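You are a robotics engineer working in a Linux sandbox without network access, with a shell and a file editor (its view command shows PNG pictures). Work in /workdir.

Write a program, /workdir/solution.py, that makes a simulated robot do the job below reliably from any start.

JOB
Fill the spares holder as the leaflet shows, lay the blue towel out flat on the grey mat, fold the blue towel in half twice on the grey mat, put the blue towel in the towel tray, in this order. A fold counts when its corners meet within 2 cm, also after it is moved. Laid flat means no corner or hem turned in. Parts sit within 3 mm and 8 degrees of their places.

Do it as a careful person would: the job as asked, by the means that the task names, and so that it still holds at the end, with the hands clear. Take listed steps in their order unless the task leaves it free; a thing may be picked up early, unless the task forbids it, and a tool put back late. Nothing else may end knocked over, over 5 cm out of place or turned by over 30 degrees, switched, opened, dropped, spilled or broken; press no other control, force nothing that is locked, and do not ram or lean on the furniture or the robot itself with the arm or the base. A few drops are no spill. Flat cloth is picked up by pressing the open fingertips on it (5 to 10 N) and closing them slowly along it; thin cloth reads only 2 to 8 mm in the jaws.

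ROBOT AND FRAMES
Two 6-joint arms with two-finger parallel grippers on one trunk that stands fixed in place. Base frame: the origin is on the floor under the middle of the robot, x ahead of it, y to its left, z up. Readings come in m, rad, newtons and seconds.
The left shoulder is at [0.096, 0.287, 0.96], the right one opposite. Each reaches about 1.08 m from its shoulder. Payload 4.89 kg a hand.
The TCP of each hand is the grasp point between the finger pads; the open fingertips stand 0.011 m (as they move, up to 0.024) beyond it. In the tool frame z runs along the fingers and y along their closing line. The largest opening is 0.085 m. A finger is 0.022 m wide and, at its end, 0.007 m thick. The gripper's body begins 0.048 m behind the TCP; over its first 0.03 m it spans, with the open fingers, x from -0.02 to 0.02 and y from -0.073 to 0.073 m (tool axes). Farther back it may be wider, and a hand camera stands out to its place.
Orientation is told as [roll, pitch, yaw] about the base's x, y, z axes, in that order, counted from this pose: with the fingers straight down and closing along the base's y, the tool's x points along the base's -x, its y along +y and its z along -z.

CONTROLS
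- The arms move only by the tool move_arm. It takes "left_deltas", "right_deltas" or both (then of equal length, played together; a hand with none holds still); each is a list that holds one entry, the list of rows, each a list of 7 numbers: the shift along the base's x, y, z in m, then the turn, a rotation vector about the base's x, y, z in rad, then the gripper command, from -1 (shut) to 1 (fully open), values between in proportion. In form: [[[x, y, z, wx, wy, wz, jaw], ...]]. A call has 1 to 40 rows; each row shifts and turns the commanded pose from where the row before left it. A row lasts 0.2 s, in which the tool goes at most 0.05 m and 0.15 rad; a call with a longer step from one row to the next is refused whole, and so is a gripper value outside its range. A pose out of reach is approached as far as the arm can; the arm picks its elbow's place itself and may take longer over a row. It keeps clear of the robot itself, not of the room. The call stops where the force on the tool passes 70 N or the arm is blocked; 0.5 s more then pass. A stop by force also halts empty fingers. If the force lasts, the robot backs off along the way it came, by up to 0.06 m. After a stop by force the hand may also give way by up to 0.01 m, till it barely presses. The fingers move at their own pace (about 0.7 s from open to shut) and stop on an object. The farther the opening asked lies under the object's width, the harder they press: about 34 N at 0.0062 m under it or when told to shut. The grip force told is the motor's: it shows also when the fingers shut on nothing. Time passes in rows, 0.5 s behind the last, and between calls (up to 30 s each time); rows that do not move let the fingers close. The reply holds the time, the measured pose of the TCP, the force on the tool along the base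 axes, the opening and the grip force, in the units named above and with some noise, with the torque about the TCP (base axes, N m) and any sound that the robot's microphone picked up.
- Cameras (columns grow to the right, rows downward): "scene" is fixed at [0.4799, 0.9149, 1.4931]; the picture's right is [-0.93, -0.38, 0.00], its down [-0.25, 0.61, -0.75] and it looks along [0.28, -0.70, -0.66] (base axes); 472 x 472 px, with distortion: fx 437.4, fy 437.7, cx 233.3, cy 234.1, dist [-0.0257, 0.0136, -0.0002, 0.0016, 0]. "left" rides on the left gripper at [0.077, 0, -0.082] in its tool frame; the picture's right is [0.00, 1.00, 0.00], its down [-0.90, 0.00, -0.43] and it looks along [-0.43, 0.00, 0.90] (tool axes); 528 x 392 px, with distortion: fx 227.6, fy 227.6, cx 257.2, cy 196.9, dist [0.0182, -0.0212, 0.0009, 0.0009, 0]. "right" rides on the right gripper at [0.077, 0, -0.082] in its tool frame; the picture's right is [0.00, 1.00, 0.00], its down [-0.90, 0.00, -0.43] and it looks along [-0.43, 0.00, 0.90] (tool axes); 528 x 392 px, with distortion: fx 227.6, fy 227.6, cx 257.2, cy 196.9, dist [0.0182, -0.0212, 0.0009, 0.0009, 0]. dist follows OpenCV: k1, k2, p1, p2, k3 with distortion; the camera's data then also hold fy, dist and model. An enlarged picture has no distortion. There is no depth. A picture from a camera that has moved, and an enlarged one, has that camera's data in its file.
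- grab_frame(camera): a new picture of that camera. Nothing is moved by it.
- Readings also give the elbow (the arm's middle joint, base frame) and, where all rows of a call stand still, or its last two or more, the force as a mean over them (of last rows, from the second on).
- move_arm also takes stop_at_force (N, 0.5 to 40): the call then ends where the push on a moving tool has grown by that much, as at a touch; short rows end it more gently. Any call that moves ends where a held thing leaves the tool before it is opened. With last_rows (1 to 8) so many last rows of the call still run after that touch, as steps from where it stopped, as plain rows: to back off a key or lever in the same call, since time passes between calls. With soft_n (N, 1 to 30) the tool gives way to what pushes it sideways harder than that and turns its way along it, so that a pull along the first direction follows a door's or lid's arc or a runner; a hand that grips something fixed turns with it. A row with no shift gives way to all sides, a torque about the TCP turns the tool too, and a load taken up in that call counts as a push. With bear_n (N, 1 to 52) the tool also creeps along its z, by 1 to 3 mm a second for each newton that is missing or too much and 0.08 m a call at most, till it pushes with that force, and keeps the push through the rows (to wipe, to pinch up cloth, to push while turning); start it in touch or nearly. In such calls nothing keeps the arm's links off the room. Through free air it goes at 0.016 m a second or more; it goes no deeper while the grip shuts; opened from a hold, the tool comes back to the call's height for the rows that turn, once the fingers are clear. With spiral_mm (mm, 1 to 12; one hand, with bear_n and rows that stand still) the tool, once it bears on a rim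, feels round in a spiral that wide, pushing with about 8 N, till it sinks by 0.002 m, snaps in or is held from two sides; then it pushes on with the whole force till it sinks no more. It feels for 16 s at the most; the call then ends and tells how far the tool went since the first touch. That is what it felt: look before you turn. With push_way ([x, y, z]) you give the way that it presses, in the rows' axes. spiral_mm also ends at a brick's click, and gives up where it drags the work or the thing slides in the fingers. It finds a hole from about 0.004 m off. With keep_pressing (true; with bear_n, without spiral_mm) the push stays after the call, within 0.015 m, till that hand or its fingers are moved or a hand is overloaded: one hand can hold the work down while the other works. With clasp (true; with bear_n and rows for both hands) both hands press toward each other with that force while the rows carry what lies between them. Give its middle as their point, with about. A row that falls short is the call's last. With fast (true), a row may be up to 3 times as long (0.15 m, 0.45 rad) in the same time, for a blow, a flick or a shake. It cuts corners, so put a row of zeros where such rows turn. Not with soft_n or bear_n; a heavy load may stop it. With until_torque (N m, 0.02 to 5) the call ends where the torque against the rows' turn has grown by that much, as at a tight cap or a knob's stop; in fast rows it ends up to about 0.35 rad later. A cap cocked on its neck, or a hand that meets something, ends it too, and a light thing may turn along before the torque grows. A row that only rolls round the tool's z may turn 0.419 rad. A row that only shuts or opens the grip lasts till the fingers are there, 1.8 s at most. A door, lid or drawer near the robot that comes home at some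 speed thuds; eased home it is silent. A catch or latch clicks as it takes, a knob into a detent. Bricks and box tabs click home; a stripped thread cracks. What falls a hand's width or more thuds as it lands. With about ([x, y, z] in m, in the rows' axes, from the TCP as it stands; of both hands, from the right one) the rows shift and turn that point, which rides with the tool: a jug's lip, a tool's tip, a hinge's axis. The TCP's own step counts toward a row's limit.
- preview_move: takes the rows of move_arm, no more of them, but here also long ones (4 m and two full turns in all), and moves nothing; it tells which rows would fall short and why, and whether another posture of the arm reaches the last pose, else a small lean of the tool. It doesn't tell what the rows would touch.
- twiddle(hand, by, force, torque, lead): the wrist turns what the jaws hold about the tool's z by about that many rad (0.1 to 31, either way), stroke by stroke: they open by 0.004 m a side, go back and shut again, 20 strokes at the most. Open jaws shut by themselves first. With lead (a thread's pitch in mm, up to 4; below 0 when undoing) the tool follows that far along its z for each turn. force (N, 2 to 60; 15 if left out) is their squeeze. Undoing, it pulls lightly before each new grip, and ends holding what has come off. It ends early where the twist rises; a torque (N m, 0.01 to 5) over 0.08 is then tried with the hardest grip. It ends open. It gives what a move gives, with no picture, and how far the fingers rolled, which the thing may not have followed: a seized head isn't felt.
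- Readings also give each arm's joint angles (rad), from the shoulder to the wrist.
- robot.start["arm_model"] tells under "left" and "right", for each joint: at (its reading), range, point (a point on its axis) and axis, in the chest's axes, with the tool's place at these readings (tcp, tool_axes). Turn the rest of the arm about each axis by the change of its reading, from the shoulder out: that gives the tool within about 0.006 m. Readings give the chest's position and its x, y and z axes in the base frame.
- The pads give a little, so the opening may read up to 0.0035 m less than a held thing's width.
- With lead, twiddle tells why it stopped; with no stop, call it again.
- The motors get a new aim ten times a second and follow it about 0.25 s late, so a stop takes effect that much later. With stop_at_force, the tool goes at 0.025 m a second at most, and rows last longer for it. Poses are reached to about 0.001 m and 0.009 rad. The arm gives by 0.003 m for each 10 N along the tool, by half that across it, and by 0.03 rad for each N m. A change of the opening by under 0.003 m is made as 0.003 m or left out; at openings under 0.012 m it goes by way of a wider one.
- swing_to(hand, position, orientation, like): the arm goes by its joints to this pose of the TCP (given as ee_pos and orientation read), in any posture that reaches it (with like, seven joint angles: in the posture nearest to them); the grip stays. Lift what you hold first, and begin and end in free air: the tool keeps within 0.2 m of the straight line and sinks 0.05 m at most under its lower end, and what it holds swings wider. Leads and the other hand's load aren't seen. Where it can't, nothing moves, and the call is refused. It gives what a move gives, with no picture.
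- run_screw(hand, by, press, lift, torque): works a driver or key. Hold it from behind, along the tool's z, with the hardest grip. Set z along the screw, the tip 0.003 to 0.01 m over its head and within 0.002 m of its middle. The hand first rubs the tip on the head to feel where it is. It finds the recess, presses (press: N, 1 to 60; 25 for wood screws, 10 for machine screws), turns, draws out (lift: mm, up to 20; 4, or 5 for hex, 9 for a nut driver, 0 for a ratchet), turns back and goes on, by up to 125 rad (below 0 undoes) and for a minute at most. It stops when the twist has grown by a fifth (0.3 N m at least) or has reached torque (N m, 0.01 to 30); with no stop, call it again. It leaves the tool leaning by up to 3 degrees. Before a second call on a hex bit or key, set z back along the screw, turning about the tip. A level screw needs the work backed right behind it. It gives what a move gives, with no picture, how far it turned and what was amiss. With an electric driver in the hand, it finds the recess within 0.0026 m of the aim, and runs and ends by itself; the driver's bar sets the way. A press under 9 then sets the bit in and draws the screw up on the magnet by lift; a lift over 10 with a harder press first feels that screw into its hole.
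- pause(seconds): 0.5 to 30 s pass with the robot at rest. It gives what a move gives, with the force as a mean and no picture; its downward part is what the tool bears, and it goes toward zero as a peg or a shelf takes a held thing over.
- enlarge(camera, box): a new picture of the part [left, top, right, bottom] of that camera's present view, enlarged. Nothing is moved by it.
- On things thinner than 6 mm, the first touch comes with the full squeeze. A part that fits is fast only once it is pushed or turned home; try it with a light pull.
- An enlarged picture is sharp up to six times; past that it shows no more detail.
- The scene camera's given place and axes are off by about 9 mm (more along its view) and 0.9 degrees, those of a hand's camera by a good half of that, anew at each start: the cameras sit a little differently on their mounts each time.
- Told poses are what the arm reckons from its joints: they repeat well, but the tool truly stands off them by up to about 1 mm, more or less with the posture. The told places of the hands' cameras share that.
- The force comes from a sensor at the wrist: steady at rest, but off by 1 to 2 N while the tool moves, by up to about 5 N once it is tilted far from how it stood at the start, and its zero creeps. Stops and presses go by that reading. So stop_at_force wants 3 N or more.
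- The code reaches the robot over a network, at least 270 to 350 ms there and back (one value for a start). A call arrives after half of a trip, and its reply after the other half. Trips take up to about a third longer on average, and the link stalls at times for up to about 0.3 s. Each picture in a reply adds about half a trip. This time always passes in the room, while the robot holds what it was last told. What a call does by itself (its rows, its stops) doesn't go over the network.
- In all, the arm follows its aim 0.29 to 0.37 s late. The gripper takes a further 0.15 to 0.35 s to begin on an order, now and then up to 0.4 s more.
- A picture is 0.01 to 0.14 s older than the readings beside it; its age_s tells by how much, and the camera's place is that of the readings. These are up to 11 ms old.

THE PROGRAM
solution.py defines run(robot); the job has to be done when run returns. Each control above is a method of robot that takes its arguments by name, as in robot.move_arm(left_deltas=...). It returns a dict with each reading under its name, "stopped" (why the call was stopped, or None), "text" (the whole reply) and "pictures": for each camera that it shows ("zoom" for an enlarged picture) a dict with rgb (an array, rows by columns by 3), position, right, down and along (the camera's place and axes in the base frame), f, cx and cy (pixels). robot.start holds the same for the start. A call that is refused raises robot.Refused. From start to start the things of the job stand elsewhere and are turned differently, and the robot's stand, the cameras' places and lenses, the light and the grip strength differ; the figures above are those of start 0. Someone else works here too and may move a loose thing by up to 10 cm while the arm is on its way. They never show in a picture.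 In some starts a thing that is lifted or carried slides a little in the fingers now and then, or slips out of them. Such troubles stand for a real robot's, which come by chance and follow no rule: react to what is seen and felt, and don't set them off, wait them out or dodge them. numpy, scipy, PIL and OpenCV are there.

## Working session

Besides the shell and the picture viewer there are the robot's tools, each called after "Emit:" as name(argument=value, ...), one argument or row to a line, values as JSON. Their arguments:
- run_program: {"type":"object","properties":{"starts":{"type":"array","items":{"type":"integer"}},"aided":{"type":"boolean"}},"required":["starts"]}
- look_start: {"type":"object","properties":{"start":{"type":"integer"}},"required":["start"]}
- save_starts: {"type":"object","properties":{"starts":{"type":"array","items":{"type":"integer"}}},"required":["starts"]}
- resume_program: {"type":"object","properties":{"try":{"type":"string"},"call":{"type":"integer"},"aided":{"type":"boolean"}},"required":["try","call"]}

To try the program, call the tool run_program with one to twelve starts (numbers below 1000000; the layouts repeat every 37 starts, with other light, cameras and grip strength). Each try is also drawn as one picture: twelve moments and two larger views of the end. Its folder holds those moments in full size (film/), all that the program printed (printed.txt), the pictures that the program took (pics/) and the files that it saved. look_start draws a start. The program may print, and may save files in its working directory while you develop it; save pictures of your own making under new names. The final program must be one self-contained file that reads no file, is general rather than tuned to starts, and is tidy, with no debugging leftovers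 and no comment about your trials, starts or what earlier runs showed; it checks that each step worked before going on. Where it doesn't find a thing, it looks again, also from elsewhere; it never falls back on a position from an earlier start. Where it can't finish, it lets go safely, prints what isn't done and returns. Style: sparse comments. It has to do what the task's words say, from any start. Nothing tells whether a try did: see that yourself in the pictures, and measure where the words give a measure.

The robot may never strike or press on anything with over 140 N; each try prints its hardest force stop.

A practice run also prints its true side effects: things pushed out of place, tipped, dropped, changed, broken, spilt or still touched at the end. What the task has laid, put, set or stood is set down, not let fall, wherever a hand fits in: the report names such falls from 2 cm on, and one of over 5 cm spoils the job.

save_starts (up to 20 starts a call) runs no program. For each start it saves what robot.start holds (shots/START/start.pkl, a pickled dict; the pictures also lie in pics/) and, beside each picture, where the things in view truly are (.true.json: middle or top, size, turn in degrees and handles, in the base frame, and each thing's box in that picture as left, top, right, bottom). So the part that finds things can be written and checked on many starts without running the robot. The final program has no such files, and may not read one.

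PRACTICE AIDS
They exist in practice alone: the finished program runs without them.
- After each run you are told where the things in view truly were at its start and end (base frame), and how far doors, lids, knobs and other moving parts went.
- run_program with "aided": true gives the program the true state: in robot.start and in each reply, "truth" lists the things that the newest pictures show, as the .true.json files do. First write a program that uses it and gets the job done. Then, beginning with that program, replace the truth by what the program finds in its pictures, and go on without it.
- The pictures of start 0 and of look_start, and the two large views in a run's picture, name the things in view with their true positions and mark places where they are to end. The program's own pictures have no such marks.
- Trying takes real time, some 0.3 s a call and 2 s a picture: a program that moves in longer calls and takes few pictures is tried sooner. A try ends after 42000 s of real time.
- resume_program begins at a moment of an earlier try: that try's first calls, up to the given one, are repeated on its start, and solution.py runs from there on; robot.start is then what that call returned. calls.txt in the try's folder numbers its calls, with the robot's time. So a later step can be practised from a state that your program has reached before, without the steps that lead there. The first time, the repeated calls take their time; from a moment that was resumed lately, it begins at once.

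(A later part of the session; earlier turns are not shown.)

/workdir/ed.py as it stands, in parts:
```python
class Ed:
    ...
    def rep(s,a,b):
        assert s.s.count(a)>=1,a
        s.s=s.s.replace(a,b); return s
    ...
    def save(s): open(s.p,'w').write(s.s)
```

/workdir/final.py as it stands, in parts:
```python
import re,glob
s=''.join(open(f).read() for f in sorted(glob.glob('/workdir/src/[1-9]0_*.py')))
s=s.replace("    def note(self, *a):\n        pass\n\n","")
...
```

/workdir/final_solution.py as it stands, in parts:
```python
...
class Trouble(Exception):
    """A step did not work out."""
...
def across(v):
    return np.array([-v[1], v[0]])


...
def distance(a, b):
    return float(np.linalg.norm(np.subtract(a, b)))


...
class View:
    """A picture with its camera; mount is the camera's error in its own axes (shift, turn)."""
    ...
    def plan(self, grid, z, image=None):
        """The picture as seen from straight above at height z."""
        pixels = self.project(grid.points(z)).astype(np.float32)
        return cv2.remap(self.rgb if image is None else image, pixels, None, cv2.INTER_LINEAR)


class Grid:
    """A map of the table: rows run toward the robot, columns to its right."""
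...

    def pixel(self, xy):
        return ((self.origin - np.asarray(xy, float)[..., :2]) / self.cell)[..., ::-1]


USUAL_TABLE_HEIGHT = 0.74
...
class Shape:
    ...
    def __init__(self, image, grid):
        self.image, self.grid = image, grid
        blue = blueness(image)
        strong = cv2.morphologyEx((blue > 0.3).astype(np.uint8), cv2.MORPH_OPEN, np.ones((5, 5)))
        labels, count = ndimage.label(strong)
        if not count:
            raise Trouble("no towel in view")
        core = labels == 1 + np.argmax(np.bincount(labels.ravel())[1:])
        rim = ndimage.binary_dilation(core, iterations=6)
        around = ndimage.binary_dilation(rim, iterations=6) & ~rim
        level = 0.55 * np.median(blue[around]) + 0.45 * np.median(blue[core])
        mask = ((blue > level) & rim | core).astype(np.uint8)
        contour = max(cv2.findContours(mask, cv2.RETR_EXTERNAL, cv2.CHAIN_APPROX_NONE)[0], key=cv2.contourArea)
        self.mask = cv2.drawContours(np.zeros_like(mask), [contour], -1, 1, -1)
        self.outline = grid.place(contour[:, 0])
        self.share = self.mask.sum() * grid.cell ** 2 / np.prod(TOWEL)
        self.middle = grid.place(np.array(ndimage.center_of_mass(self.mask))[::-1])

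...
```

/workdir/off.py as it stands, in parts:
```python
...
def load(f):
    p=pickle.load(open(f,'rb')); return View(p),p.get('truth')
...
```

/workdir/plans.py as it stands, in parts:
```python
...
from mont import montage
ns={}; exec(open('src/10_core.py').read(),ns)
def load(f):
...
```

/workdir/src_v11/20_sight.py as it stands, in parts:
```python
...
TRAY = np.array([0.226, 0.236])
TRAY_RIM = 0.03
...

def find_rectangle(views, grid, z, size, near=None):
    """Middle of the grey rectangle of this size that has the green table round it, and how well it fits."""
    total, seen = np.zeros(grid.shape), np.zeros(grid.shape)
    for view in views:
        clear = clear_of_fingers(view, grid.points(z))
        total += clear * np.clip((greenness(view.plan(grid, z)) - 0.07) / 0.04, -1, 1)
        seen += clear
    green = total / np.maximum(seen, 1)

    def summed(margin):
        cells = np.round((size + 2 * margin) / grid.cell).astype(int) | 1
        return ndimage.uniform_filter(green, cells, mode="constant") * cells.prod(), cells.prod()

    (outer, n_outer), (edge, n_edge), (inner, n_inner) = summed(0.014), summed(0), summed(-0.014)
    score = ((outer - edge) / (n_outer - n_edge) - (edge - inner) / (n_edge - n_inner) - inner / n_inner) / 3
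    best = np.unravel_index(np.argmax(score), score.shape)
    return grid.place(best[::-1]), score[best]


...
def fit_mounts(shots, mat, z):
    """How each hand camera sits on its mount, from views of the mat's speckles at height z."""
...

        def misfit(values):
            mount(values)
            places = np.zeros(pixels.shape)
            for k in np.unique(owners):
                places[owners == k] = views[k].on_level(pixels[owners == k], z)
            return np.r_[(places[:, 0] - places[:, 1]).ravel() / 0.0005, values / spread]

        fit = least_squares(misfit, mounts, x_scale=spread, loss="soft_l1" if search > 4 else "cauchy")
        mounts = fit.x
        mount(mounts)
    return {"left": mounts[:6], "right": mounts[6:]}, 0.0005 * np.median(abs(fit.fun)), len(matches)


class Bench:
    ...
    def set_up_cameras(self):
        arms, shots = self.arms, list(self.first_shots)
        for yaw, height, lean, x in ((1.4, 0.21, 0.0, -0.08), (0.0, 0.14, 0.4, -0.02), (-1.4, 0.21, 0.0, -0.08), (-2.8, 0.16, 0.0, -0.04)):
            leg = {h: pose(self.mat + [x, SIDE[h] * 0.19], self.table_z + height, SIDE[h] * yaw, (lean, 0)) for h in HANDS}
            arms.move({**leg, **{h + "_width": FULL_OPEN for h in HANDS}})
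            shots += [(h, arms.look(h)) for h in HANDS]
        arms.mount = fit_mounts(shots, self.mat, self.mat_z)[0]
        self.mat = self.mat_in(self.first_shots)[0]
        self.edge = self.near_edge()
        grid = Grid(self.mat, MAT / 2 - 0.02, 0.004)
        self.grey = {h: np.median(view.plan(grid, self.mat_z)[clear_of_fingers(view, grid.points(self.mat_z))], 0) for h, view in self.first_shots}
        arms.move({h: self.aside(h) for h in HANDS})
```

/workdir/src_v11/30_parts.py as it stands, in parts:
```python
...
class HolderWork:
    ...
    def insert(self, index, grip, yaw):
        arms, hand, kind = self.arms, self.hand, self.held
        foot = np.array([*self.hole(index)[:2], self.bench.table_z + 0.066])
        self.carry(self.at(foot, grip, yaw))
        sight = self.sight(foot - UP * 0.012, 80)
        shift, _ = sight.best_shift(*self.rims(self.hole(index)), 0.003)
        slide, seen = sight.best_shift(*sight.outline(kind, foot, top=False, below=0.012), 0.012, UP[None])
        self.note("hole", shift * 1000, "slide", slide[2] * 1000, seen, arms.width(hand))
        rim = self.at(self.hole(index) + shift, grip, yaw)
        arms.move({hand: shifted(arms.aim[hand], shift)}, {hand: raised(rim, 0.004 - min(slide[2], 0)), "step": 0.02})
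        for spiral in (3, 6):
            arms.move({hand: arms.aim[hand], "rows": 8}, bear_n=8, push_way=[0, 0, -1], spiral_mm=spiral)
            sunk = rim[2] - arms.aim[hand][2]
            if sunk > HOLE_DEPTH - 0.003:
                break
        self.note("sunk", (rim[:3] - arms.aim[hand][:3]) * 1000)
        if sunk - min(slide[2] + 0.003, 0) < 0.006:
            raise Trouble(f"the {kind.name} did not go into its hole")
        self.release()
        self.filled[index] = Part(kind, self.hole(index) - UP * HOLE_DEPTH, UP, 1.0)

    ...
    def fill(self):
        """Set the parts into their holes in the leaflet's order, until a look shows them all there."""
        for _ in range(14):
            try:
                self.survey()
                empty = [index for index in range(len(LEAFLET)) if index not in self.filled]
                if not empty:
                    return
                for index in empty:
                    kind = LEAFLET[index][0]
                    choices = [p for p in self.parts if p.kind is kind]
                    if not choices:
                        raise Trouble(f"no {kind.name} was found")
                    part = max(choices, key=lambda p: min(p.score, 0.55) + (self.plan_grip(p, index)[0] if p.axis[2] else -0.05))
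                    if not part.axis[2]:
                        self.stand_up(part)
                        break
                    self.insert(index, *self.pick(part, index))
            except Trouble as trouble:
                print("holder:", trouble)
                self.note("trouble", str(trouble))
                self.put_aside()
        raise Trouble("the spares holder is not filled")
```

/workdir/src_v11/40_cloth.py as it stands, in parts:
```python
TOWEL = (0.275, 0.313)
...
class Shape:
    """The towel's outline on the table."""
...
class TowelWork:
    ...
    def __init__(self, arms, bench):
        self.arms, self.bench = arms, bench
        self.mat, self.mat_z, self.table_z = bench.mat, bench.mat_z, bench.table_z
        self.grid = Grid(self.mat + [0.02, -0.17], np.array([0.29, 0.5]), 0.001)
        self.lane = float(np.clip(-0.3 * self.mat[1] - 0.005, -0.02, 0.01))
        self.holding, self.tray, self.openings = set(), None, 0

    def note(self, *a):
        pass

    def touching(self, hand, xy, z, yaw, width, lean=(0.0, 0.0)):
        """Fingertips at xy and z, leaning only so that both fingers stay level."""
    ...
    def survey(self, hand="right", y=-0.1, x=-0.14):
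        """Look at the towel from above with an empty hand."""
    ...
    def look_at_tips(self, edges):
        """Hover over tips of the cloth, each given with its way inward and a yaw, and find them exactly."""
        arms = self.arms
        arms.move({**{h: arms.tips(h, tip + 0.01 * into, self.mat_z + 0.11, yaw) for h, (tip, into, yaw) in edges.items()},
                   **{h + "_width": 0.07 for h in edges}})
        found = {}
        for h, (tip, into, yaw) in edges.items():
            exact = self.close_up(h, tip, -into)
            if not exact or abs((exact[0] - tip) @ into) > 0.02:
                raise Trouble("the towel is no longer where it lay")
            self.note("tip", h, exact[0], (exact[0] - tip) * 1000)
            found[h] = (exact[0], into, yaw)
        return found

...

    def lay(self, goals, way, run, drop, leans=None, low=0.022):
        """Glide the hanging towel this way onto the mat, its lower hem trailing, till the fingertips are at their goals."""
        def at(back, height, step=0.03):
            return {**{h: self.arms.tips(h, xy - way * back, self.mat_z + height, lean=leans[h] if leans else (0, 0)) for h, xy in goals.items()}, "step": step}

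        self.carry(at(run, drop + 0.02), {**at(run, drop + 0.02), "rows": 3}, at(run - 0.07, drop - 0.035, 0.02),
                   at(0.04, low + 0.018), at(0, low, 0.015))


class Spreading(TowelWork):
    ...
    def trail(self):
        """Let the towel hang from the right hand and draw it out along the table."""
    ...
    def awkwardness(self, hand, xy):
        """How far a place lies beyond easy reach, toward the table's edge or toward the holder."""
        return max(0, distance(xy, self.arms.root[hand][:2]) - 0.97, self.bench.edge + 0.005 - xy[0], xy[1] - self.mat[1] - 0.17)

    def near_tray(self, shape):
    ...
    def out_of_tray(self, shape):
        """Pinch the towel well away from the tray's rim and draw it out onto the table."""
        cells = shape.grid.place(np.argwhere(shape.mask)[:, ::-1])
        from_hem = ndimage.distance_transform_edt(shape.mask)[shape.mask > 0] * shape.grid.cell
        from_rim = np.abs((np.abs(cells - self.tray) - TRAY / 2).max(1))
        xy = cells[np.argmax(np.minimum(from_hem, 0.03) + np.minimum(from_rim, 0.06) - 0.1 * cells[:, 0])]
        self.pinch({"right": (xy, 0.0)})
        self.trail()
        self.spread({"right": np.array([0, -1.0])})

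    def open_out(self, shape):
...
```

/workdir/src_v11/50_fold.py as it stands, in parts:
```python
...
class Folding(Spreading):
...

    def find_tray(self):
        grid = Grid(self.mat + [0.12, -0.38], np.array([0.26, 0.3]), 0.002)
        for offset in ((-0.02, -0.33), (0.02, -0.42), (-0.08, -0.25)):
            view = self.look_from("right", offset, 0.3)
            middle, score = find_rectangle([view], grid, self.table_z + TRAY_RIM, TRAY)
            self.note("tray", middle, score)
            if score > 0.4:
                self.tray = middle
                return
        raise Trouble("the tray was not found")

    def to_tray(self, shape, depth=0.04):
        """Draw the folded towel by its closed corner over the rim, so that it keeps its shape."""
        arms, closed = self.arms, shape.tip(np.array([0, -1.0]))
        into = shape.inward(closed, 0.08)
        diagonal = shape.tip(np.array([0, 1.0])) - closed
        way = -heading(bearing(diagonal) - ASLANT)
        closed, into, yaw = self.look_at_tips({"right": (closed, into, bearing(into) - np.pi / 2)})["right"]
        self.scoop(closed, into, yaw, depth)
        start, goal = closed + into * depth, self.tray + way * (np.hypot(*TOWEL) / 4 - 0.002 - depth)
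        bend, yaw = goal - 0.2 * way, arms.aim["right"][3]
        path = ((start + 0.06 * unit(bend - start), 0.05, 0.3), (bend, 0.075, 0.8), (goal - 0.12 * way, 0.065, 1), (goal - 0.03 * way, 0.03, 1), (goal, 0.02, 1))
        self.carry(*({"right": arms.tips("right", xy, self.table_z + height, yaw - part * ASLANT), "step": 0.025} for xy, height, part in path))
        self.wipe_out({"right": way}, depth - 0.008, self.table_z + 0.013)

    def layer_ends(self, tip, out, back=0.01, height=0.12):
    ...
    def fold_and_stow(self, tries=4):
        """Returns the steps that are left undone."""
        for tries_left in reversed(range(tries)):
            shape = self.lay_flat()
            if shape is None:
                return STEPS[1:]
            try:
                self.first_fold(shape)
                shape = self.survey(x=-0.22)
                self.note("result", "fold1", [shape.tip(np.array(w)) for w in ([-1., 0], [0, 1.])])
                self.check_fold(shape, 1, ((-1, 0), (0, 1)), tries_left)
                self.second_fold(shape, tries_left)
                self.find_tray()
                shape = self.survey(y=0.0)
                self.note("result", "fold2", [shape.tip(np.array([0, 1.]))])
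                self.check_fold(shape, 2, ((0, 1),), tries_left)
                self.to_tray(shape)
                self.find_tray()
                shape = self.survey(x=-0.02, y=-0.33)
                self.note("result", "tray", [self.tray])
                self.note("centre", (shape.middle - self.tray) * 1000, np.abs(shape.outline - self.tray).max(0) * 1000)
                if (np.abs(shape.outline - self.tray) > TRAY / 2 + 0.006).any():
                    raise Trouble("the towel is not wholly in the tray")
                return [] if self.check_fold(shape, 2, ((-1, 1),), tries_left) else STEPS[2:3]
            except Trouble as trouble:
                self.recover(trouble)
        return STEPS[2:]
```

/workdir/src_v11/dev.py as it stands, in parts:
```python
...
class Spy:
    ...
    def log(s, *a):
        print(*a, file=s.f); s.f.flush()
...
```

```bash
cd /workdir && cat > /tmp/e1.py <<'E'
import sys; sys.path.insert(0,'/workdir')
from ed import Ed
Ed('src/20_sight.py').rep("def find_rectangle(views, grid, z, size, near=None):","def find_rectangle(views, grid, z, size):")\
 .rep("""        fit = least_squares(misfit, mounts, x_scale=spread, loss="soft_l1" if search > 4 else "cauchy")
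        mounts = fit.x
""","""        mounts = least_squares(misfit, mounts, x_scale=spread, loss="soft_l1" if search > 4 else "cauchy").x
""").rep(", 0.0005 * np.median(abs(fit.fun)), len(matches)","").rep("fit_mounts(shots, self.mat, self.mat_z)[0]","fit_mounts(shots, self.mat, self.mat_z)").save()
Ed('src/30_parts.py').rep("slide, seen = sight","slide, _ = sight").rep("slide[2] * 1000, seen, ","slide[2] * 1000, ")\
 .rep('print("holder:", trouble)','print(f"Looking at the parts again, because {trouble}.")').save()
Ed('src/40_cloth.py').rep("def lay(self, goals, way, run, drop, leans=None, low=0.022):","def lay(self, goals, way, run, drop, low=0.022):")\
 .rep(", lean=leans[h] if leans else (0, 0))",")")\
 .rep("self.holding, self.tray, self.openings = set(), None, 0","self.holding, self.tray, self.openings, self.false_tips = set(), None, 0, []")\
 .rep("""                raise Trouble("the towel is no longer where it lay")""","""                self.false_tips.append(tip)
                raise Trouble("a tip of the towel is not where it seemed to lie")""")\
 .rep('''        """How far a place lies beyond easy reach, toward the table's edge or toward the holder."""
        return max(0, distance(xy, self.arms.root[hand][:2]) - 0.97, self.bench.edge + 0.005 - xy[0], xy[1] - self.mat[1] - 0.17)
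''','''        """How far a place lies beyond easy reach, or too near the table's edge, the holder or a tip that proved false."""
        return max(0, distance(xy, self.arms.root[hand][:2]) - 0.97, self.bench.edge + 0.005 - xy[0], xy[1] - self.mat[1] - 0.17,
                   *(0.06 - distance(xy, tip) for tip in self.false_tips))
''').rep("""            self.trail()
            shape = self.survey("left", 0.0)
""","""            self.false_tips.clear()
            self.trail()
            shape = self.survey("left", 0.0)
""").save()
Ed('src/50_fold.py').rep("""    def find_tray(self):
""",'''    def find_tray(self):
        """Returns the view in which it was found."""
''').rep("""                self.tray = middle
                return
""","""                self.tray = middle
                return view
""").rep("self.tray + way * (np.hypot(*TOWEL) / 4 - 0.002 - depth)","self.tray + way * (np.hypot(*TOWEL) / 4 - 0.006 - depth) + 0.004 * across(way)")\
 .rep("""depth - 0.008, self.table_z + 0.013)
""","""depth - 0.014, self.table_z + 0.013)
        at_rim = Shape(self.find_tray().plan(self.grid, self.table_z + TRAY_RIM), self.grid)
        self.note("rim", np.abs(at_rim.outline - self.tray).max(0) * 1000)
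        if (np.abs(at_rim.outline - self.tray) > TRAY / 2 + 0.005).any():
            raise Trouble("the towel is not wholly in the tray")
""").rep("""                self.to_tray(shape)
                self.find_tray()
""","""                self.to_tray(shape)
""").rep("""                if (np.abs(shape.outline - self.tray) > TRAY / 2 + 0.006).any():
                    raise Trouble("the towel is not wholly in the tray")
""","").save()
E
python3 /tmp/e1.py && python3 final.py && cat > t_rim.py <<'E'
from off import *
import re,os
for d in sorted(glob.glob('runs/042_start*')):
    L=open(d+'/log.txt').read().split('\n')
    m=[l for l in L if l.startswith('# mounts')]
    mounts,grey,mat=[eval(x) for x in re.match(r'# mounts (.*) grey (.*) mat (.*)',m[0]).groups()]
    grid=Grid(np.array(mat)+[0.02,-0.17],np.array([0.29,0.5]),0.001)
    for i,l in enumerate(L):
        if l.startswith('# centre'):
            t=[k for k in L[:i] if k.startswith('# tray')][-1]; n=int(t.split()[2]); tray=np.array([float(v) for v in t.split('[')[1].split(']')[0].split()])
            v=View(pickle.load(open(glob.glob(f'{d}/p{n:03d}_*')[0],'rb')),np.array(mounts['right']))
            s=Shape(v.plan(grid,.77),grid); print(d[-2:],n,np.round((s.outline-tray).min(0)*1e3),np.round((s.outline-tray).max(0)*1e3),end=' | ')
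    print()
E
cat off.py | head -8; python3 t_rim.py; python3 - <<'E'
import ast
t=ast.parse(open('/workdir/final_solution.py').read())
src=open('/workdir/final_solution.py').read()
import re
for f in ast.walk(t):
    if isinstance(f,ast.FunctionDef):
        st={n.id for n in ast.walk(f) if isinstance(n,ast.Name) and isinstance(n.ctx,ast.Store)}|{a.arg for a in f.args.args}
        ld={n.id for n in ast.walk(f) if isinstance(n,ast.Name) and isinstance(n.ctx,ast.Load)}
        u=st-ld-{'_','self'}
        if u: print('unused in',f.name,u)
        if len(re.findall(r'\b'+f.name+r'\b',src))<2: print('never called',f.name)
for n in t.body:
    if isinstance(n,ast.Assign):
        for x in ast.walk(n.targets[0]):
            if isinstance(x,ast.Name) and len(re.findall(r'\b'+x.id+r'\b',src))<2: print('const',x.id)
attrs={n.attr for n in ast.walk(t) if isinstance(n,ast.Attribute) and isinstance(n.ctx,ast.Store)}-{n.attr for n in ast.walk(t) if isinstance(n,ast.Attribute) and isinstance(n.ctx,ast.Load)}
print(attrs)
E
```

```text
1664 lines, longest 163
import pickle,glob,numpy as np,cv2,time,sys
from mont import montage
for f in ('10_core','20_sight')+tuple(getattr(sys,'extra',())): exec(open(f'src/{f}.py').read(),globals())
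def load(f):
    p=pickle.load(open(f,'rb')); return View(p),p.get('truth')
def thing(t,n): return next((x for x in t if x['name']==n),None)
never called pixel
{'image'}Traceback (most recent call last):
  File "/workdir/t_rim.py", line 12, in <module>
    s=Shape(v.plan(grid,.77),grid); print(d[-2:],n,np.round((s.outline-tray).min(0)*1e3),np.round((s.outline-tray).max(0)*1e3),end=' | ')
      ^^^^^
NameError: name 'Shape' is not defined
```

```bash
cd /workdir && sed -i '1i import sys; sys.extra=("30_parts","40_cloth")' t_rim.py && python3 t_rim.py; cat > final.py <<'E'
import re,glob
s=''.join(open(f).read() for f in sorted(glob.glob('/workdir/src/[1-9]0_*.py')))
s=s.replace("    def note(self, *a):\n        pass\n\n","")
s=re.sub(r'^ *self\.note\(.*\n','',s,flags=re.M)
for a,b in (("self.image, self.grid = image, grid","self.grid = grid"),("""
    def pixel(self, xy):
        return ((self.origin - np.asarray(xy, float)[..., :2]) / self.cell)[..., ::-1]
""","")):
    assert s.count(a)==1; s=s.replace(a,b)
assert 'note(' not in s and '.pixel(' not in s
open('/workdir/final_solution.py','w').write(s); compile(s,'s','exec'); print(len(s.split('\n')),'lines, longest',max(map(len,s.split('\n'))))
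E
python3 final.py; time python3 t_dry8.py 2>&1 | tail -30
```

```text
53 280 [-104.  -76.] [54. 66.] | 53 825 [ -47. -112.] [103.  34.] | 
54 277 [-88. -71.] [66. 66.] | 
55 460 [-60. -95.] [110.  40.] | 55 627 [-72. -94.] [100.  60.] | 
56 279 [-101.  -71.] [56. 59.] | 56 479 [-93. -82.] [48. 71.] | 56 660 [ -61. -110.] [107.  24.] | 56 867 [-75. -80.] [93. 51.] | 
57 278 [-102.  -70.] [56. 61.] | 57 603 [-82. -83.] [78. 47.] | 57 790 [-63. -92.] [81. 60.] | 
58 278 [-94. -64.] [77. 90.] | 58 458 [-91. -71.] [48. 81.] | 58 636 [-79. -87.] [67. 65.] | 
59 279 [-104.  -65.] [50. 68.] | 59 433 [-67. -91.] [100.  47.] | 59 702 [-92. -73.] [48. 77.] | 
60 277 [-95. -87.] [54. 74.] | 60 466 [-62. -93.] [78. 61.] | 60 733 [-71. -79.] [91. 55.] | 60 909 [-81. -98.] [65. 53.] | 
61 309 [-101.  -61.] [58. 78.] | 61 484 [-96. -77.] [48. 77.] | 
62 833 [-81. -83.] [79. 51.] | 
63 531 [ -93. -101.] [79. 44.] | 63 741 [ -62. -106.] [92. 59.] | 
64 275 [-103.  -75.] [57. 61.] | 64 451 [-92. -84.] [53. 74.] | 
1661 lines, longest 163
(0.871, -0.1)
True ironfar 0.313 0.275 TROUBLE the left hand can't reach the towel
True (0.871, 0.1)
True ironfar 0.313 0.275 TROUBLE the right hand can't reach the towel
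True (0.871, 0)
True True (0.821, 0.0)
small0.135 0.275 0.313 TROUBLE the hands would get in each other's way
True small0.135 0.313 0.275 TROUBLE the hands would get in each other's way
True (0.821, -0.1)
True True (0.821, 0.1)
small0.135 0.275 0.313 TROUBLE the hands would get in each other's way
True small0.135 0.313 0.275 TROUBLE the hands would get in each other's way
True 
real	1m48.598s
user	2m24.710s
sys	0m6.341s
```

```bash
cd /workdir && python3 - <<'E'
from ed import Ed
Ed('src/50_fold.py').rep("- 0.006 - depth) + 0.004 * across(way)","- 0.003 - depth) + 0.006 * across(way)").save()
s=open('src/10_core.py').read()
open('src/10_core.py','w').write('"""Fills the spares holder, lays the blue towel flat, folds it twice and puts it in the tray."""\n\n'+s)
E
python3 final.py && cp final_solution.py solution.py && cp -r src src_v12 && grep -n "#" solution.py; python3 -c "import solution"
```

```text
1663 lines, longest 163
480:# log(red / green), log(blue / green) and log(brightness), all against the grey mat: means, then spreads
493:# steps: (radius, from, to, material) up the axis; grip: (height of the fingertips, width there)
500:# the leaflet's plan, in its order: the part, and its hole from the holder's middle (back, left)
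```

Emit:
run_program(
  starts=[65,66,67,68,69,70,71,72,73,74,75,76],
)

```text
start 65: the program ran to its end; ended at 669 s after 276 calls; force stops 0; side effects: none; picture: runs/043_start65/film.png
truly, at the start (base frame, m): wide torch cup middle [0.722, 0.424, 0.764], turned -14.0 degrees; wide torch cup middle [0.671, 0.111, 0.764], turned 36.0 degrees; gas lens middle [0.692, 0.291, 0.762], turned -81.0 degrees; gas lens middle [0.85, 0.417, 0.762], turned -165.0 degrees; gas lens middle [0.703, 0.185, 0.762], turned -57.0 degrees; small torch cup middle [0.799, 0.166, 0.763], turned -12.0 degrees; small torch cup middle [0.735, 0.324, 0.763], turned 115.0 degrees; small torch cup middle [0.905, 0.108, 0.763], turned 158.0 degrees; torch back cap middle [0.788, 0.242, 0.761], turned 12.0 degrees; torch back cap middle [0.756, 0.264, 0.761], turned 84.0 degrees; blue towel middle [0.796, -0.504, 0.757], its own corners [[0.765, -0.509, 0.741], [0.76, -0.588, 0.764], [0.869, -0.526, 0.757], [0.884, -0.418, 0.741]], 32% lying open; grey mat top [0.871, -0.1, 0.744], turned -90.0 degrees; towel tray top [1.021, -0.445, 0.744], turned -90.0 degrees; towel tray middle [1.021, -0.445, 0.755], turned -90.0 degrees
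truly, at the end (base frame, m): wide torch cup middle [0.946, 0.275, 0.769], turned -73.0 degrees; wide torch cup middle [0.946, 0.322, 0.769], turned 57.0 degrees; gas lens middle [0.946, 0.146, 0.767], turned -65.0 degrees; gas lens middle [0.946, 0.229, 0.767], turned -164.0 degrees; gas lens middle [0.946, 0.187, 0.767], turned -32.0 degrees; small torch cup middle [0.898, 0.323, 0.769], turned 1.0 degrees; small torch cup middle [0.897, 0.278, 0.769], turned 114.0 degrees; small torch cup middle [0.897, 0.234, 0.769], turned 177.0 degrees; torch back cap middle [0.898, 0.189, 0.766], turned 11.0 degrees; torch back cap middle [0.898, 0.146, 0.766], turned 79.0 degrees; blue towel middle [1.016, -0.439, 0.748], its own corners [[0.953, -0.367, 0.745], [0.951, -0.362, 0.747], [0.948, -0.362, 0.748], [0.949, -0.368, 0.753]], 26% lying open; grey mat top [0.871, -0.1, 0.744], turned -90.0 degrees; towel tray top [1.021, -0.445, 0.744], turned -90.0 degrees
The job is done.

start 66: the program ran to its end; ended at 674 s after 289 calls; force stops 0; side effects: none; picture: runs/043_start66/film.png
truly, at the start (base frame, m): wide torch cup middle [0.718, 0.184, 0.764], turned 169.0 degrees; wide torch cup middle [0.757, 0.463, 0.764], turned 100.0 degrees; gas lens middle [0.83, 0.196, 0.762], turned -177.0 degrees; gas lens middle [0.797, 0.303, 0.762], turned 120.0 degrees; gas lens middle [0.822, 0.356, 0.762], turned 119.0 degrees; small torch cup middle [0.83, 0.249, 0.763], turned -108.0 degrees; small torch cup middle [0.693, 0.474, 0.763], turned -107.0 degrees; small torch cup middle [0.759, 0.383, 0.763], turned 158.0 degrees; torch back cap middle [0.76, 0.179, 0.761], turned -104.0 degrees; torch back cap middle [0.723, 0.306, 0.761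], turned 64.0 degrees; blue towel middle [0.776, -0.404, 0.756], its own corners [[0.757, -0.41, 0.741], [0.725, -0.465, 0.747], [0.757, -0.391, 0.786], [0.866, -0.32, 0.741]], 26% lying open; grey mat top [0.871, -0.05, 0.744], turned -90.0 degrees; towel tray top [1.024, -0.377, 0.744], turned -89.0 degrees
truly, at the end (base frame, m): wide torch cup middle [0.944, 0.372, 0.769], turned -174.0 degrees; wide torch cup middle [0.946, 0.325, 0.769], turned 41.0 degrees; gas lens middle [0.944, 0.28, 0.767], turned -150.0 degrees; gas lens middle [0.945, 0.238, 0.767], turned 132.0 degrees; gas lens middle [0.946, 0.196, 0.767], turned 126.0 degrees; small torch cup middle [0.898, 0.373, 0.769], turned -99.0 degrees; small torch cup middle [0.898, 0.285, 0.769], turned -110.0 degrees; small torch cup middle [0.898, 0.329, 0.769], turned 156.0 degrees; torch back cap middle [0.898, 0.24, 0.766], turned -97.0 degrees; torch back cap middle [0.898, 0.196, 0.766], turned 59.0 degrees; blue towel middle [1.017, -0.375, 0.748], its own corners [[0.945, -0.308, 0.754], [0.945, -0.306, 0.745], [0.946, -0.306, 0.747], [0.945, -0.305, 0.749]], 26% lying open; grey mat top [0.871, -0.05, 0.744], turned -90.0 degrees; towel tray top [1.024, -0.377, 0.744], turned -89.0 degrees
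The job is done.

start 67: the program ran to its end; ended at 412 s after 165 calls; force stops 0; side effects: sk jumbo1 on the floor; picture: runs/043_start67/film.png
truly, at the start (base frame, m): wide torch cup middle [0.76, 0.397, 0.764], turned -13.0 degrees; wide torch cup middle [0.737, 0.557, 0.764], turned 160.0 degrees; gas lens middle [0.615, 0.272, 0.762], turned -29.0 degrees; gas lens middle [0.787, 0.533, 0.762], turned -50.0 degrees; gas lens middle [0.733, 0.308, 0.762], turned 157.0 degrees; small torch cup middle [0.728, 0.266, 0.763], turned -46.0 degrees; small torch cup middle [0.655, 0.226, 0.763], turned -81.0 degrees; small torch cup middle [0.765, 0.22, 0.763], turned -82.0 degrees; torch back cap middle [0.693, 0.327, 0.761], turned 86.0 degrees; torch back cap middle [0.634, 0.36, 0.761], turned 93.0 degrees; blue towel middle [0.74, -0.369, 0.756], its own corners [[0.711, -0.368, 0.741], [0.678, -0.431, 0.769], [0.695, -0.398, 0.762], [0.838, -0.286, 0.741]], 30% lying open; grey mat top [0.821, 0.0, 0.744], turned -90.0 degrees; towel tray top [0.971, -0.345, 0.744], turned -90.0 degrees
truly, at the end (base frame, m): wide torch cup middle [0.894, 0.422, 0.769], turned -10.0 degrees; gas lens middle [0.615, 0.272, 0.762], turned -29.0 degrees; gas lens middle [0.787, 0.533, 0.762], turned -50.0 degrees; gas lens middle [0.733, 0.308, 0.762], turned 157.0 degrees; small torch cup middle [0.728, 0.266, 0.763], turned -46.0 degrees; small torch cup middle [0.655, 0.226, 0.763], turned -81.0 degrees; small torch cup middle [0.765, 0.22, 0.763], turned -82.0 degrees; torch back cap middle [0.693, 0.327, 0.761], turned 86.0 degrees; torch back cap middle [0.634, 0.36, 0.761], turned 93.0 degrees; blue towel middle [0.74, -0.369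, 0.756], its own corners [[0.711, -0.368, 0.741], [0.678, -0.431, 0.769], [0.695, -0.398, 0.762], [0.838, -0.286, 0.741]], 30% lying open; grey mat top [0.821, 0.0, 0.744], turned -90.0 degrees; towel tray top [0.971, -0.345, 0.744], turned -90.0 degrees
Looking at the parts again, because the wide cup slipped from the fingers.
Looking at the parts again, because no wide cup was found.
Looking at the parts again, because no wide cup was found.
Looking at the parts again, because no wide cup was found.
Looking at the parts again, because no wide cup was found.
Looking at the parts again, because no wide cup was found.
Looking at the parts again, because no wide cup was found.
Looking at the parts again, because no wide cup was found.
Looking at the parts again, because no wide cup was found.
Looking at the parts again, because no wide cup was found.
Looking at the parts again, because no wide cup was found.
Looking at the parts again, because no wide cup was found.
Looking at the parts again, because the wide cup is no longer where it was.
Looking at the parts again, because no wide cup was found.
Stopping, because the spares holder is not filled.
Not done: fill the spares holder; lay the towel out flat; fold the towel in half twice; put the towel in the tray.

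start 68: the program ran to its end; ended at 792 s after 313 calls; force stops 0; side effects: none; picture: runs/043_start68/film.png
truly, at the start (base frame, m): wide torch cup middle [0.957, 0.56, 0.764], turned 154.0 degrees; wide torch cup middle [0.742, 0.35, 0.764], turned -159.0 degrees; gas lens middle [0.742, 0.503, 0.762], turned 112.0 degrees; gas lens middle [0.804, 0.375, 0.762], turned -148.0 degrees; gas lens middle [0.712, 0.43, 0.762], turned -144.0 degrees; small torch cup middle [0.863, 0.302, 0.763], turned -42.0 degrees; small torch cup middle [0.685, 0.376, 0.763], turned -150.0 degrees; small torch cup middle [0.791, 0.6, 0.763], turned 63.0 degrees; torch back cap middle [0.684, 0.523, 0.761], turned -146.0 degrees; torch back cap middle [0.793, 0.472, 0.761], turned 102.0 degrees; blue towel middle [0.772, -0.263, 0.76], its own corners [[0.753, -0.272, 0.742], [0.714, -0.302, 0.762], [0.715, -0.309, 0.762], [0.84, -0.168, 0.741]], 22% lying open; grey mat top [0.871, 0.05, 0.744], turned -90.0 degrees; towel tray top [1.022, -0.281, 0.744], turned -91.0 degrees
truly, at the end (base frame, m): wide torch cup middle [0.945, 0.424, 0.769], turned -154.0 degrees; wide torch cup middle [0.946, 0.472, 0.769], turned -146.0 degrees; gas lens middle [0.945, 0.337, 0.767], turned 99.0 degrees; gas lens middle [0.945, 0.379, 0.767], turned -143.0 degrees; gas lens middle [0.945, 0.295, 0.767], turned -156.0 degrees; small torch cup middle [0.896, 0.384, 0.769], turned -35.0 degrees; small torch cup middle [0.898, 0.473, 0.769], turned -142.0 degrees; small torch cup middle [0.898, 0.429, 0.769], turned 51.0 degrees; torch back cap middle [0.897, 0.295, 0.766], turned -163.0 degrees; torch back cap middle [0.898, 0.34, 0.766], turned 93.0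 degrees; blue towel middle [1.041, -0.291, 0.749], its own corners [[0.981, -0.214, 0.745], [0.981, -0.211, 0.746], [0.986, -0.204, 0.748], [0.991, -0.208, 0.753]], 26% lying open; grey mat top [0.871, 0.05, 0.744], turned -90.0 degrees; towel tray top [1.022, -0.281, 0.744], turned -91.0 degrees
The job is done.

start 69: the program ran to its end; ended at 916 s after 375 calls; force stops 0; side effects: none; picture: runs/043_start69/film.png
truly, at the start (base frame, m): wide torch cup middle [0.778, 0.564, 0.764], turned 172.0 degrees; wide torch cup middle [0.777, 0.421, 0.764], turned 109.0 degrees; gas lens middle [0.829, 0.484, 0.762], turned 169.0 degrees; gas lens middle [0.853, 0.345, 0.762], turned -65.0 degrees; gas lens middle [0.715, 0.372, 0.762], turned 42.0 degrees; small torch cup middle [0.76, 0.502, 0.763], turned -77.0 degrees; small torch cup middle [0.797, 0.367, 0.763], turned 117.0 degrees; small torch cup middle [0.701, 0.437, 0.763], turned -66.0 degrees; torch back cap middle [0.918, 0.608, 0.761], turned 151.0 degrees; torch back cap middle [0.665, 0.321, 0.761], turned 85.0 degrees; blue towel middle [0.749, -0.28, 0.759], its own corners [[0.732, -0.286, 0.741], [0.709, -0.332, 0.764], [0.684, -0.33, 0.754], [0.817, -0.191, 0.741]], 22% lying open; grey mat top [0.871, 0.1, 0.744], turned -90.0 degrees; towel tray top [1.021, -0.245, 0.744], turned -90.0 degrees
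truly, at the end (base frame, m): wide torch cup middle [0.944, 0.474, 0.769], turned -149.0 degrees; wide torch cup middle [0.945, 0.522, 0.769], turned 116.0 degrees; gas lens middle [0.946, 0.387, 0.767], turned 167.0 degrees; gas lens middle [0.946, 0.429, 0.767], turned -57.0 degrees; gas lens middle [0.945, 0.346, 0.767], turned 44.0 degrees; small torch cup middle [0.898, 0.435, 0.769], turned -82.0 degrees; small torch cup middle [0.897, 0.478, 0.769], turned 126.0 degrees; small torch cup middle [0.897, 0.522, 0.769], turned -59.0 degrees; torch back cap middle [0.897, 0.345, 0.766], turned 134.0 degrees; torch back cap middle [0.898, 0.389, 0.766], turned 93.0 degrees; blue towel middle [1.009, -0.239, 0.749], its own corners [[0.94, -0.166, 0.753], [0.938, -0.166, 0.746], [0.941, -0.169, 0.748], [0.941, -0.173, 0.746]], 26% lying open; grey mat top [0.871, 0.1, 0.744], turned -90.0 degrees; towel tray top [1.021, -0.245, 0.744], turned -90.0 degrees
Looking at the parts again, because the wide cup is no longer where it was.
The job is done.

start 70: the program ran to its end; ended at 667 s after 277 calls; force stops 0; side effects: none; picture: runs/043_start70/film.png
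truly, at the start (base frame, m): wide torch cup middle [0.644, 0.374, 0.764], turned 70.0 degrees; wide torch cup middle [0.653, 0.275, 0.764], turned -24.0 degrees; gas lens middle [0.758, 0.315, 0.762], turned 154.0 degrees; gas lens middle [0.644, 0.424, 0.762], turned 100.0 degrees; gas lens middle [0.715, 0.488, 0.762], turned -3.0 degrees; small torch cup middle [0.793, 0.473, 0.763], turned 167.0 degrees; small torch cup middle [0.776, 0.231, 0.763], turned -15.0 degrees; small torch cup middle [0.688, 0.365, 0.763], turned -5.0 degrees; torch back cap middle [0.772, 0.516, 0.761], turned 101.0 degrees; torch back cap middle [0.833, 0.503, 0.761], turned -165.0 degrees; blue towel middle [0.709, -0.347, 0.759], its own corners [[0.693, -0.345, 0.741], [0.662, -0.405, 0.758], [0.664, -0.397, 0.758], [0.78, -0.264, 0.741]], 23% lying open; grey mat top [0.821, 0.0, 0.744], turned -90.0 degrees; towel tray top [0.971, -0.345, 0.744], turned -90.0 degrees
truly, at the end (base frame, m): wide torch cup middle [0.895, 0.374, 0.769], turned 63.0 degrees; wide torch cup middle [0.896, 0.423, 0.769], turned -11.0 degrees; gas lens middle [0.895, 0.246, 0.767], turned 172.0 degrees; gas lens middle [0.895, 0.288, 0.767], turned 99.0 degrees; gas lens middle [0.896, 0.33, 0.767], turned -12.0 degrees; small torch cup middle [0.848, 0.378, 0.769], turned 163.0 degrees; small torch cup middle [0.848, 0.334, 0.769], turned -7.0 degrees; small torch cup middle [0.848, 0.423, 0.769], turned 1.0 degrees; torch back cap middle [0.848, 0.246, 0.766], turned 81.0 degrees; torch back cap middle [0.847, 0.289, 0.766], turned 180.0 degrees; blue towel middle [0.972, -0.351, 0.748], its own corners [[0.896, -0.288, 0.754], [0.897, -0.285, 0.745], [0.897, -0.286, 0.747], [0.896, -0.285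, 0.748]], 25% lying open; grey mat top [0.821, 0.0, 0.744], turned -90.0 degrees; towel tray top [0.971, -0.345, 0.744], turned -90.0 degrees
The job is done.

start 71: the program ran to its end; ended at 667 s after 283 calls; force stops 0; side effects: none; picture: runs/043_start71/film.png
truly, at the start (base frame, m): wide torch cup middle [0.742, 0.286, 0.764], turned 20.0 degrees; wide torch cup middle [0.712, 0.344, 0.764], turned 139.0 degrees; gas lens middle [0.691, 0.402, 0.762], turned 136.0 degrees; gas lens middle [0.956, 0.431, 0.762], turned -115.0 degrees; gas lens middle [0.833, 0.211, 0.762], turned 76.0 degrees; small torch cup middle [0.761, 0.396, 0.763], turned 139.0 degrees; small torch cup middle [0.81, 0.281, 0.763], turned -160.0 degrees; small torch cup middle [0.687, 0.227, 0.763], turned 37.0 degrees; torch back cap middle [0.787, 0.181, 0.761], turned 93.0 degrees; torch back cap middle [0.801, 0.378, 0.761], turned -53.0 degrees; blue towel middle [0.757, -0.44, 0.756], its own corners [[0.728, -0.437, 0.746], [0.701, -0.506, 0.743], [0.713, -0.455, 0.762], [0.882, -0.45, 0.741]], 29% lying open; grey mat top [0.871, -0.05, 0.744], turned -90.0 degrees; towel tray top [1.021, -0.395, 0.744], turned -90.0 degrees; towel tray middle [1.021, -0.395, 0.755], turned -90.0 degrees
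truly, at the end (base frame, m): wide torch cup middle [0.945, 0.325, 0.769], turned -25.0 degrees; wide torch cup middle [0.946, 0.372, 0.769], turned 144.0 degrees; gas lens middle [0.946, 0.237, 0.767], turned 150.0 degrees; gas lens middle [0.945, 0.28, 0.767], turned -110.0 degrees; gas lens middle [0.945, 0.195, 0.767], turned 91.0 degrees; small torch cup middle [0.897, 0.372, 0.769], turned 139.0 degrees; small torch cup middle [0.896, 0.284, 0.769], turned -146.0 degrees; small torch cup middle [0.898, 0.329, 0.769], turned 49.0 degrees; torch back cap middle [0.897, 0.195, 0.766], turned 96.0 degrees; torch back cap middle [0.898, 0.24, 0.766], turned -62.0 degrees; blue towel middle [1.018, -0.396, 0.748], its own corners [[0.946, -0.332, 0.752], [0.94, -0.331, 0.745], [0.941, -0.331, 0.747], [0.945, -0.329, 0.749]], 26% lying open; grey mat top [0.871, -0.05, 0.744], turned -90.0 degrees; towel tray top [1.021, -0.395, 0.744], turned -90.0 degrees
The job is done.

start 72: the program ran to its end; ended at 767 s after 321 calls; force stops 0; side effects: none; picture: runs/043_start72/film.png
truly, at the start (base frame, m): wide torch cup middle [0.643, 0.444, 0.764], turned -110.0 degrees; wide torch cup middle [0.648, 0.369, 0.764], turned -161.0 degrees; gas lens middle [0.78, 0.238, 0.762], turned -68.0 degrees; gas lens middle [0.699, 0.448, 0.762], turned 117.0 degrees; gas lens middle [0.69, 0.308, 0.762], turned -113.0 degrees; small torch cup middle [0.768, 0.31, 0.763], turned -6.0 degrees; small torch cup middle [0.718, 0.265, 0.763], turned 2.0 degrees; small torch cup middle [0.654, 0.254, 0.763], turned 96.0 degrees; torch back cap middle [0.712, 0.539, 0.761], turned 32.0 degrees; torch back cap middle [0.827, 0.525, 0.761], turned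 29.0 degrees; blue towel middle [0.718, -0.321, 0.757], its own corners [[0.695, -0.319, 0.741], [0.667, -0.388, 0.764], [0.673, -0.339, 0.784], [0.823, -0.237, 0.741]], 27% lying open; grey mat top [0.821, 0.0, 0.744], turned -90.0 degrees; towel tray top [0.971, -0.345, 0.744], turned -90.0 degrees; towel tray middle [0.971, -0.345, 0.755], turned -90.0 degrees
truly, at the end (base frame, m): wide torch cup middle [0.896, 0.375, 0.769], turned -166.0 degrees; wide torch cup middle [0.895, 0.422, 0.769], turned -154.0 degrees; gas lens middle [0.896, 0.33, 0.767], turned -51.0 degrees; gas lens middle [0.895, 0.246, 0.767], turned 83.0 degrees; gas lens middle [0.895, 0.287, 0.767], turned -108.0 degrees; small torch cup middle [0.847, 0.378, 0.769], turned 2.0 degrees; small torch cup middle [0.847, 0.334, 0.769], turned 10.0 degrees; small torch cup middle [0.848, 0.423, 0.769], turned 102.0 degrees; torch back cap middle [0.848, 0.29, 0.766], turned 12.0 degrees; torch back cap middle [0.847, 0.245, 0.766], turned 9.0 degrees; blue towel middle [0.973, -0.349, 0.748], its own corners [[0.899, -0.288, 0.754], [0.896, -0.284, 0.745], [0.899, -0.284, 0.749], [0.898, -0.285, 0.75]], 26% lying open; grey mat top [0.821, 0.0, 0.744], turned -90.0 degrees; towel tray top [0.971, -0.345, 0.744], turned -90.0 degrees
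Looking at the parts again, because the gas lens slipped from the fingers.
The job is done.

start 73: the program ran to its end; ended at 655 s after 274 calls; force stops 0; side effects: none; picture: runs/043_start73/film.png
truly, at the start (base frame, m): wide torch cup middle [0.769, 0.514, 0.764], turned -99.0 degrees; wide torch cup middle [0.776, 0.229, 0.764], turned 134.0 degrees; gas lens middle [0.752, 0.31, 0.762], turned 134.0 degrees; gas lens middle [0.83, 0.511, 0.762], turned 175.0 degrees; gas lens middle [0.693, 0.236, 0.762], turned 120.0 degrees; small torch cup middle [0.65, 0.242, 0.763], turned -31.0 degrees; small torch cup middle [0.718, 0.384, 0.763], turned 135.0 degrees; small torch cup middle [0.797, 0.373, 0.763], turned -158.0 degrees; torch back cap middle [0.759, 0.383, 0.761], turned -87.0 degrees; torch back cap middle [0.664, 0.423, 0.761], turned 131.0 degrees; blue towel middle [0.71, -0.34, 0.757], its own corners [[0.691, -0.356, 0.741], [0.703, -0.423, 0.768], [0.689, -0.376, 0.775], [0.754, -0.224, 0.741]], 29% lying open; grey mat top [0.821, 0.0, 0.744], turned -90.0 degrees; towel tray top [0.971, -0.345, 0.744], turned -90.0 degrees; towel tray middle [0.971, -0.345, 0.755], turned -90.0 degrees
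truly, at the end (base frame, m): wide torch cup middle [0.895, 0.374, 0.769], turned -158.0 degrees; wide torch cup middle [0.895, 0.422, 0.769], turned 147.0 degrees; gas lens middle [0.895, 0.287, 0.767], turned 134.0 degrees; gas lens middle [0.896, 0.245, 0.767], turned 174.0 degrees; gas lens middle [0.895, 0.33, 0.767], turned 125.0 degrees; small torch cup middle [0.848, 0.379, 0.768], turned -15.0 degrees; small torch cup middle [0.848, 0.335, 0.769], turned 140.0 degrees; small torch cup middle [0.847, 0.422, 0.769], turned -154.0 degrees; torch back cap middle [0.848, 0.289, 0.766], turned -93.0 degrees; torch back cap middle [0.847, 0.245, 0.766], turned 118.0 degrees; blue towel middle [0.962, -0.341, 0.748], its own corners [[0.89, -0.275, 0.758], [0.891, -0.271, 0.745], [0.892, -0.27, 0.746], [0.889, -0.272, 0.751]], 26% lying open; grey mat top [0.821, 0.0, 0.744], turned -90.0 degrees; towel tray top [0.971, -0.345, 0.744], turned -90.0 degrees
The job is done.

start 74: the program ran to its end; ended at 694 s after 282 calls; force stops 0; side effects: none; picture: runs/043_start74/film.png
truly, at the start (base frame, m): wide torch cup middle [0.666, 0.402, 0.764], turned 11.0 degrees; wide torch cup middle [0.659, 0.323, 0.764], turned 62.0 degrees; gas lens middle [0.743, 0.4, 0.762], turned 86.0 degrees; gas lens middle [0.719, 0.33, 0.762], turned -175.0 degrees; gas lens middle [0.798, 0.434, 0.762], turned 9.0 degrees; small torch cup middle [0.718, 0.489, 0.763], turned -177.0 degrees; small torch cup middle [0.7, 0.529, 0.763], turned 128.0 degrees; small torch cup middle [0.787, 0.355, 0.763], turned -32.0 degrees; torch back cap middle [0.81, 0.651, 0.761], turned -124.0 degrees; torch back cap middle [0.682, 0.608, 0.761], turned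 102.0 degrees; blue towel middle [0.715, -0.252, 0.758], its own corners [[0.69, -0.246, 0.741], [0.642, -0.311, 0.773], [0.665, -0.296, 0.772], [0.811, -0.191, 0.741]], 26% lying open; grey mat top [0.821, 0.1, 0.744], turned -90.0 degrees; towel tray top [0.971, -0.245, 0.744], turned -90.0 degrees
truly, at the end (base frame, m): wide torch cup middle [0.896, 0.475, 0.769], turned 67.0 degrees; wide torch cup middle [0.896, 0.522, 0.769], turned 79.0 degrees; gas lens middle [0.895, 0.387, 0.767], turned 86.0 degrees; gas lens middle [0.895, 0.346, 0.767], turned -176.0 degrees; gas lens middle [0.896, 0.429, 0.767], turned 11.0 degrees; small torch cup middle [0.848, 0.434, 0.769], turned 178.0 degrees; small torch cup middle [0.847, 0.478, 0.769], turned 112.0 degrees; small torch cup middle [0.847, 0.522, 0.769], turned -19.0 degrees; torch back cap middle [0.847, 0.389, 0.766], turned -144.0 degrees; torch back cap middle [0.847, 0.346, 0.766], turned 78.0 degrees; blue towel middle [0.978, -0.245, 0.749], its own corners [[0.901, -0.179, 0.751], [0.901, -0.186, 0.745], [0.905, -0.187, 0.747], [0.897, -0.184, 0.747]], 26% lying open; grey mat top [0.821, 0.1, 0.744], turned -90.0 degrees; towel tray top [0.971, -0.245, 0.744], turned -90.0 degrees
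The job is done.

start 75: the program ran to its end; ended at 702 s after 282 calls; force stops 0; side effects: none; picture: runs/043_start75/film.png
truly, at the start (base frame, m): wide torch cup middle [0.852, 0.4, 0.764], turned 67.0 degrees; wide torch cup middle [0.722, 0.393, 0.764], turned 57.0 degrees; gas lens middle [0.736, 0.456, 0.762], turned 146.0 degrees; gas lens middle [0.787, 0.414, 0.762], turned -144.0 degrees; gas lens middle [0.733, 0.592, 0.762], turned -129.0 degrees; small torch cup middle [0.798, 0.487, 0.763], turned -155.0 degrees; small torch cup middle [0.705, 0.335, 0.763], turned -107.0 degrees; small torch cup middle [0.808, 0.338, 0.763], turned -169.0 degrees; torch back cap middle [0.764, 0.343, 0.761], turned 23.0 degrees; torch back cap middle [0.684, 0.545, 0.761], turned 102.0 degrees; blue towel middle [0.762, -0.237, 0.755], its own corners [[0.732, -0.249, 0.741], [0.699, -0.292, 0.762], [0.716, -0.276, 0.753], [0.849, -0.139, 0.741]], 28% lying open; grey mat top [0.871, 0.1, 0.744], turned -90.0 degrees; towel tray top [1.021, -0.245, 0.744], turned -90.0 degrees
truly, at the end (base frame, m): wide torch cup middle [0.944, 0.522, 0.769], turned 78.0 degrees; wide torch cup middle [0.946, 0.475, 0.769], turned 114.0 degrees; gas lens middle [0.946, 0.387, 0.767], turned 135.0 degrees; gas lens middle [0.946, 0.429, 0.767], turned -143.0 degrees; gas lens middle [0.945, 0.345, 0.767], turned -145.0 degrees; small torch cup middle [0.898, 0.479, 0.769], turned -156.0 degrees; small torch cup middle [0.898, 0.523, 0.769], turned -94.0 degrees; small torch cup middle [0.898, 0.434, 0.769], turned -162.0 degrees; torch back cap middle [0.897, 0.389, 0.766], turned 28.0 degrees; torch back cap middle [0.897, 0.345, 0.766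], turned 106.0 degrees; blue towel middle [1.026, -0.248, 0.749], its own corners [[0.945, -0.184, 0.751], [0.949, -0.192, 0.746], [0.952, -0.192, 0.747], [0.944, -0.184, 0.75]], 26% lying open; grey mat top [0.871, 0.1, 0.744], turned -90.0 degrees; towel tray top [1.021, -0.245, 0.744], turned -90.0 degrees
The job is done.

start 76: the program ran to its end; ended at 663 s after 281 calls; force stops 0; side effects: none; picture: runs/043_start76/film.png
truly, at the start (base frame, m): wide torch cup middle [0.691, 0.378, 0.764], turned 5.0 degrees; wide torch cup middle [0.74, 0.31, 0.764], turned 121.0 degrees; gas lens middle [0.687, 0.176, 0.762], turned -89.0 degrees; gas lens middle [0.745, 0.41, 0.762], turned 42.0 degrees; gas lens middle [0.811, 0.25, 0.762], turned -147.0 degrees; small torch cup middle [0.686, 0.48, 0.763], turned 91.0 degrees; small torch cup middle [0.704, 0.261, 0.763], turned 88.0 degrees; small torch cup middle [0.786, 0.367, 0.763], turned -111.0 degrees; torch back cap middle [0.65, 0.194, 0.761], turned -32.0 degrees; torch back cap middle [0.757, 0.25, 0.761], turned -45.0 degrees; blue towel middle [0.702, -0.398, 0.757], its own corners [[0.681, -0.404, 0.741], [0.647, -0.457, 0.762], [0.685, -0.388, 0.776], [0.777, -0.312, 0.741]], 26% lying open; grey mat top [0.821, -0.05, 0.744], turned -90.0 degrees; towel tray top [0.973, -0.377, 0.744], turned -89.0 degrees
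truly, at the end (base frame, m): wide torch cup middle [0.896, 0.325, 0.769], turned -46.0 degrees; wide torch cup middle [0.894, 0.372, 0.769], turned 127.0 degrees; gas lens middle [0.895, 0.196, 0.767], turned -65.0 degrees; gas lens middle [0.896, 0.28, 0.767], turned 51.0 degrees; gas lens middle [0.895, 0.238, 0.767], turned -131.0 degrees; small torch cup middle [0.848, 0.373, 0.769], turned 82.0 degrees; small torch cup middle [0.846, 0.284, 0.769], turned 103.0 degrees; small torch cup middle [0.848, 0.329, 0.769], turned -112.0 degrees; torch back cap middle [0.847, 0.195, 0.766], turned -27.0 degrees; torch back cap middle [0.848, 0.24, 0.766], turned -44.0 degrees; blue towel middle [0.968, -0.389, 0.749], its own corners [[0.887, -0.329, 0.751], [0.891, -0.334, 0.745], [0.891, -0.332, 0.747], [0.885, -0.328, 0.747]], 26% lying open; grey mat top [0.821, -0.05, 0.744], turned -90.0 degrees; towel tray top [0.973, -0.377, 0.744], turned -89.0 degrees
The job is done.
```

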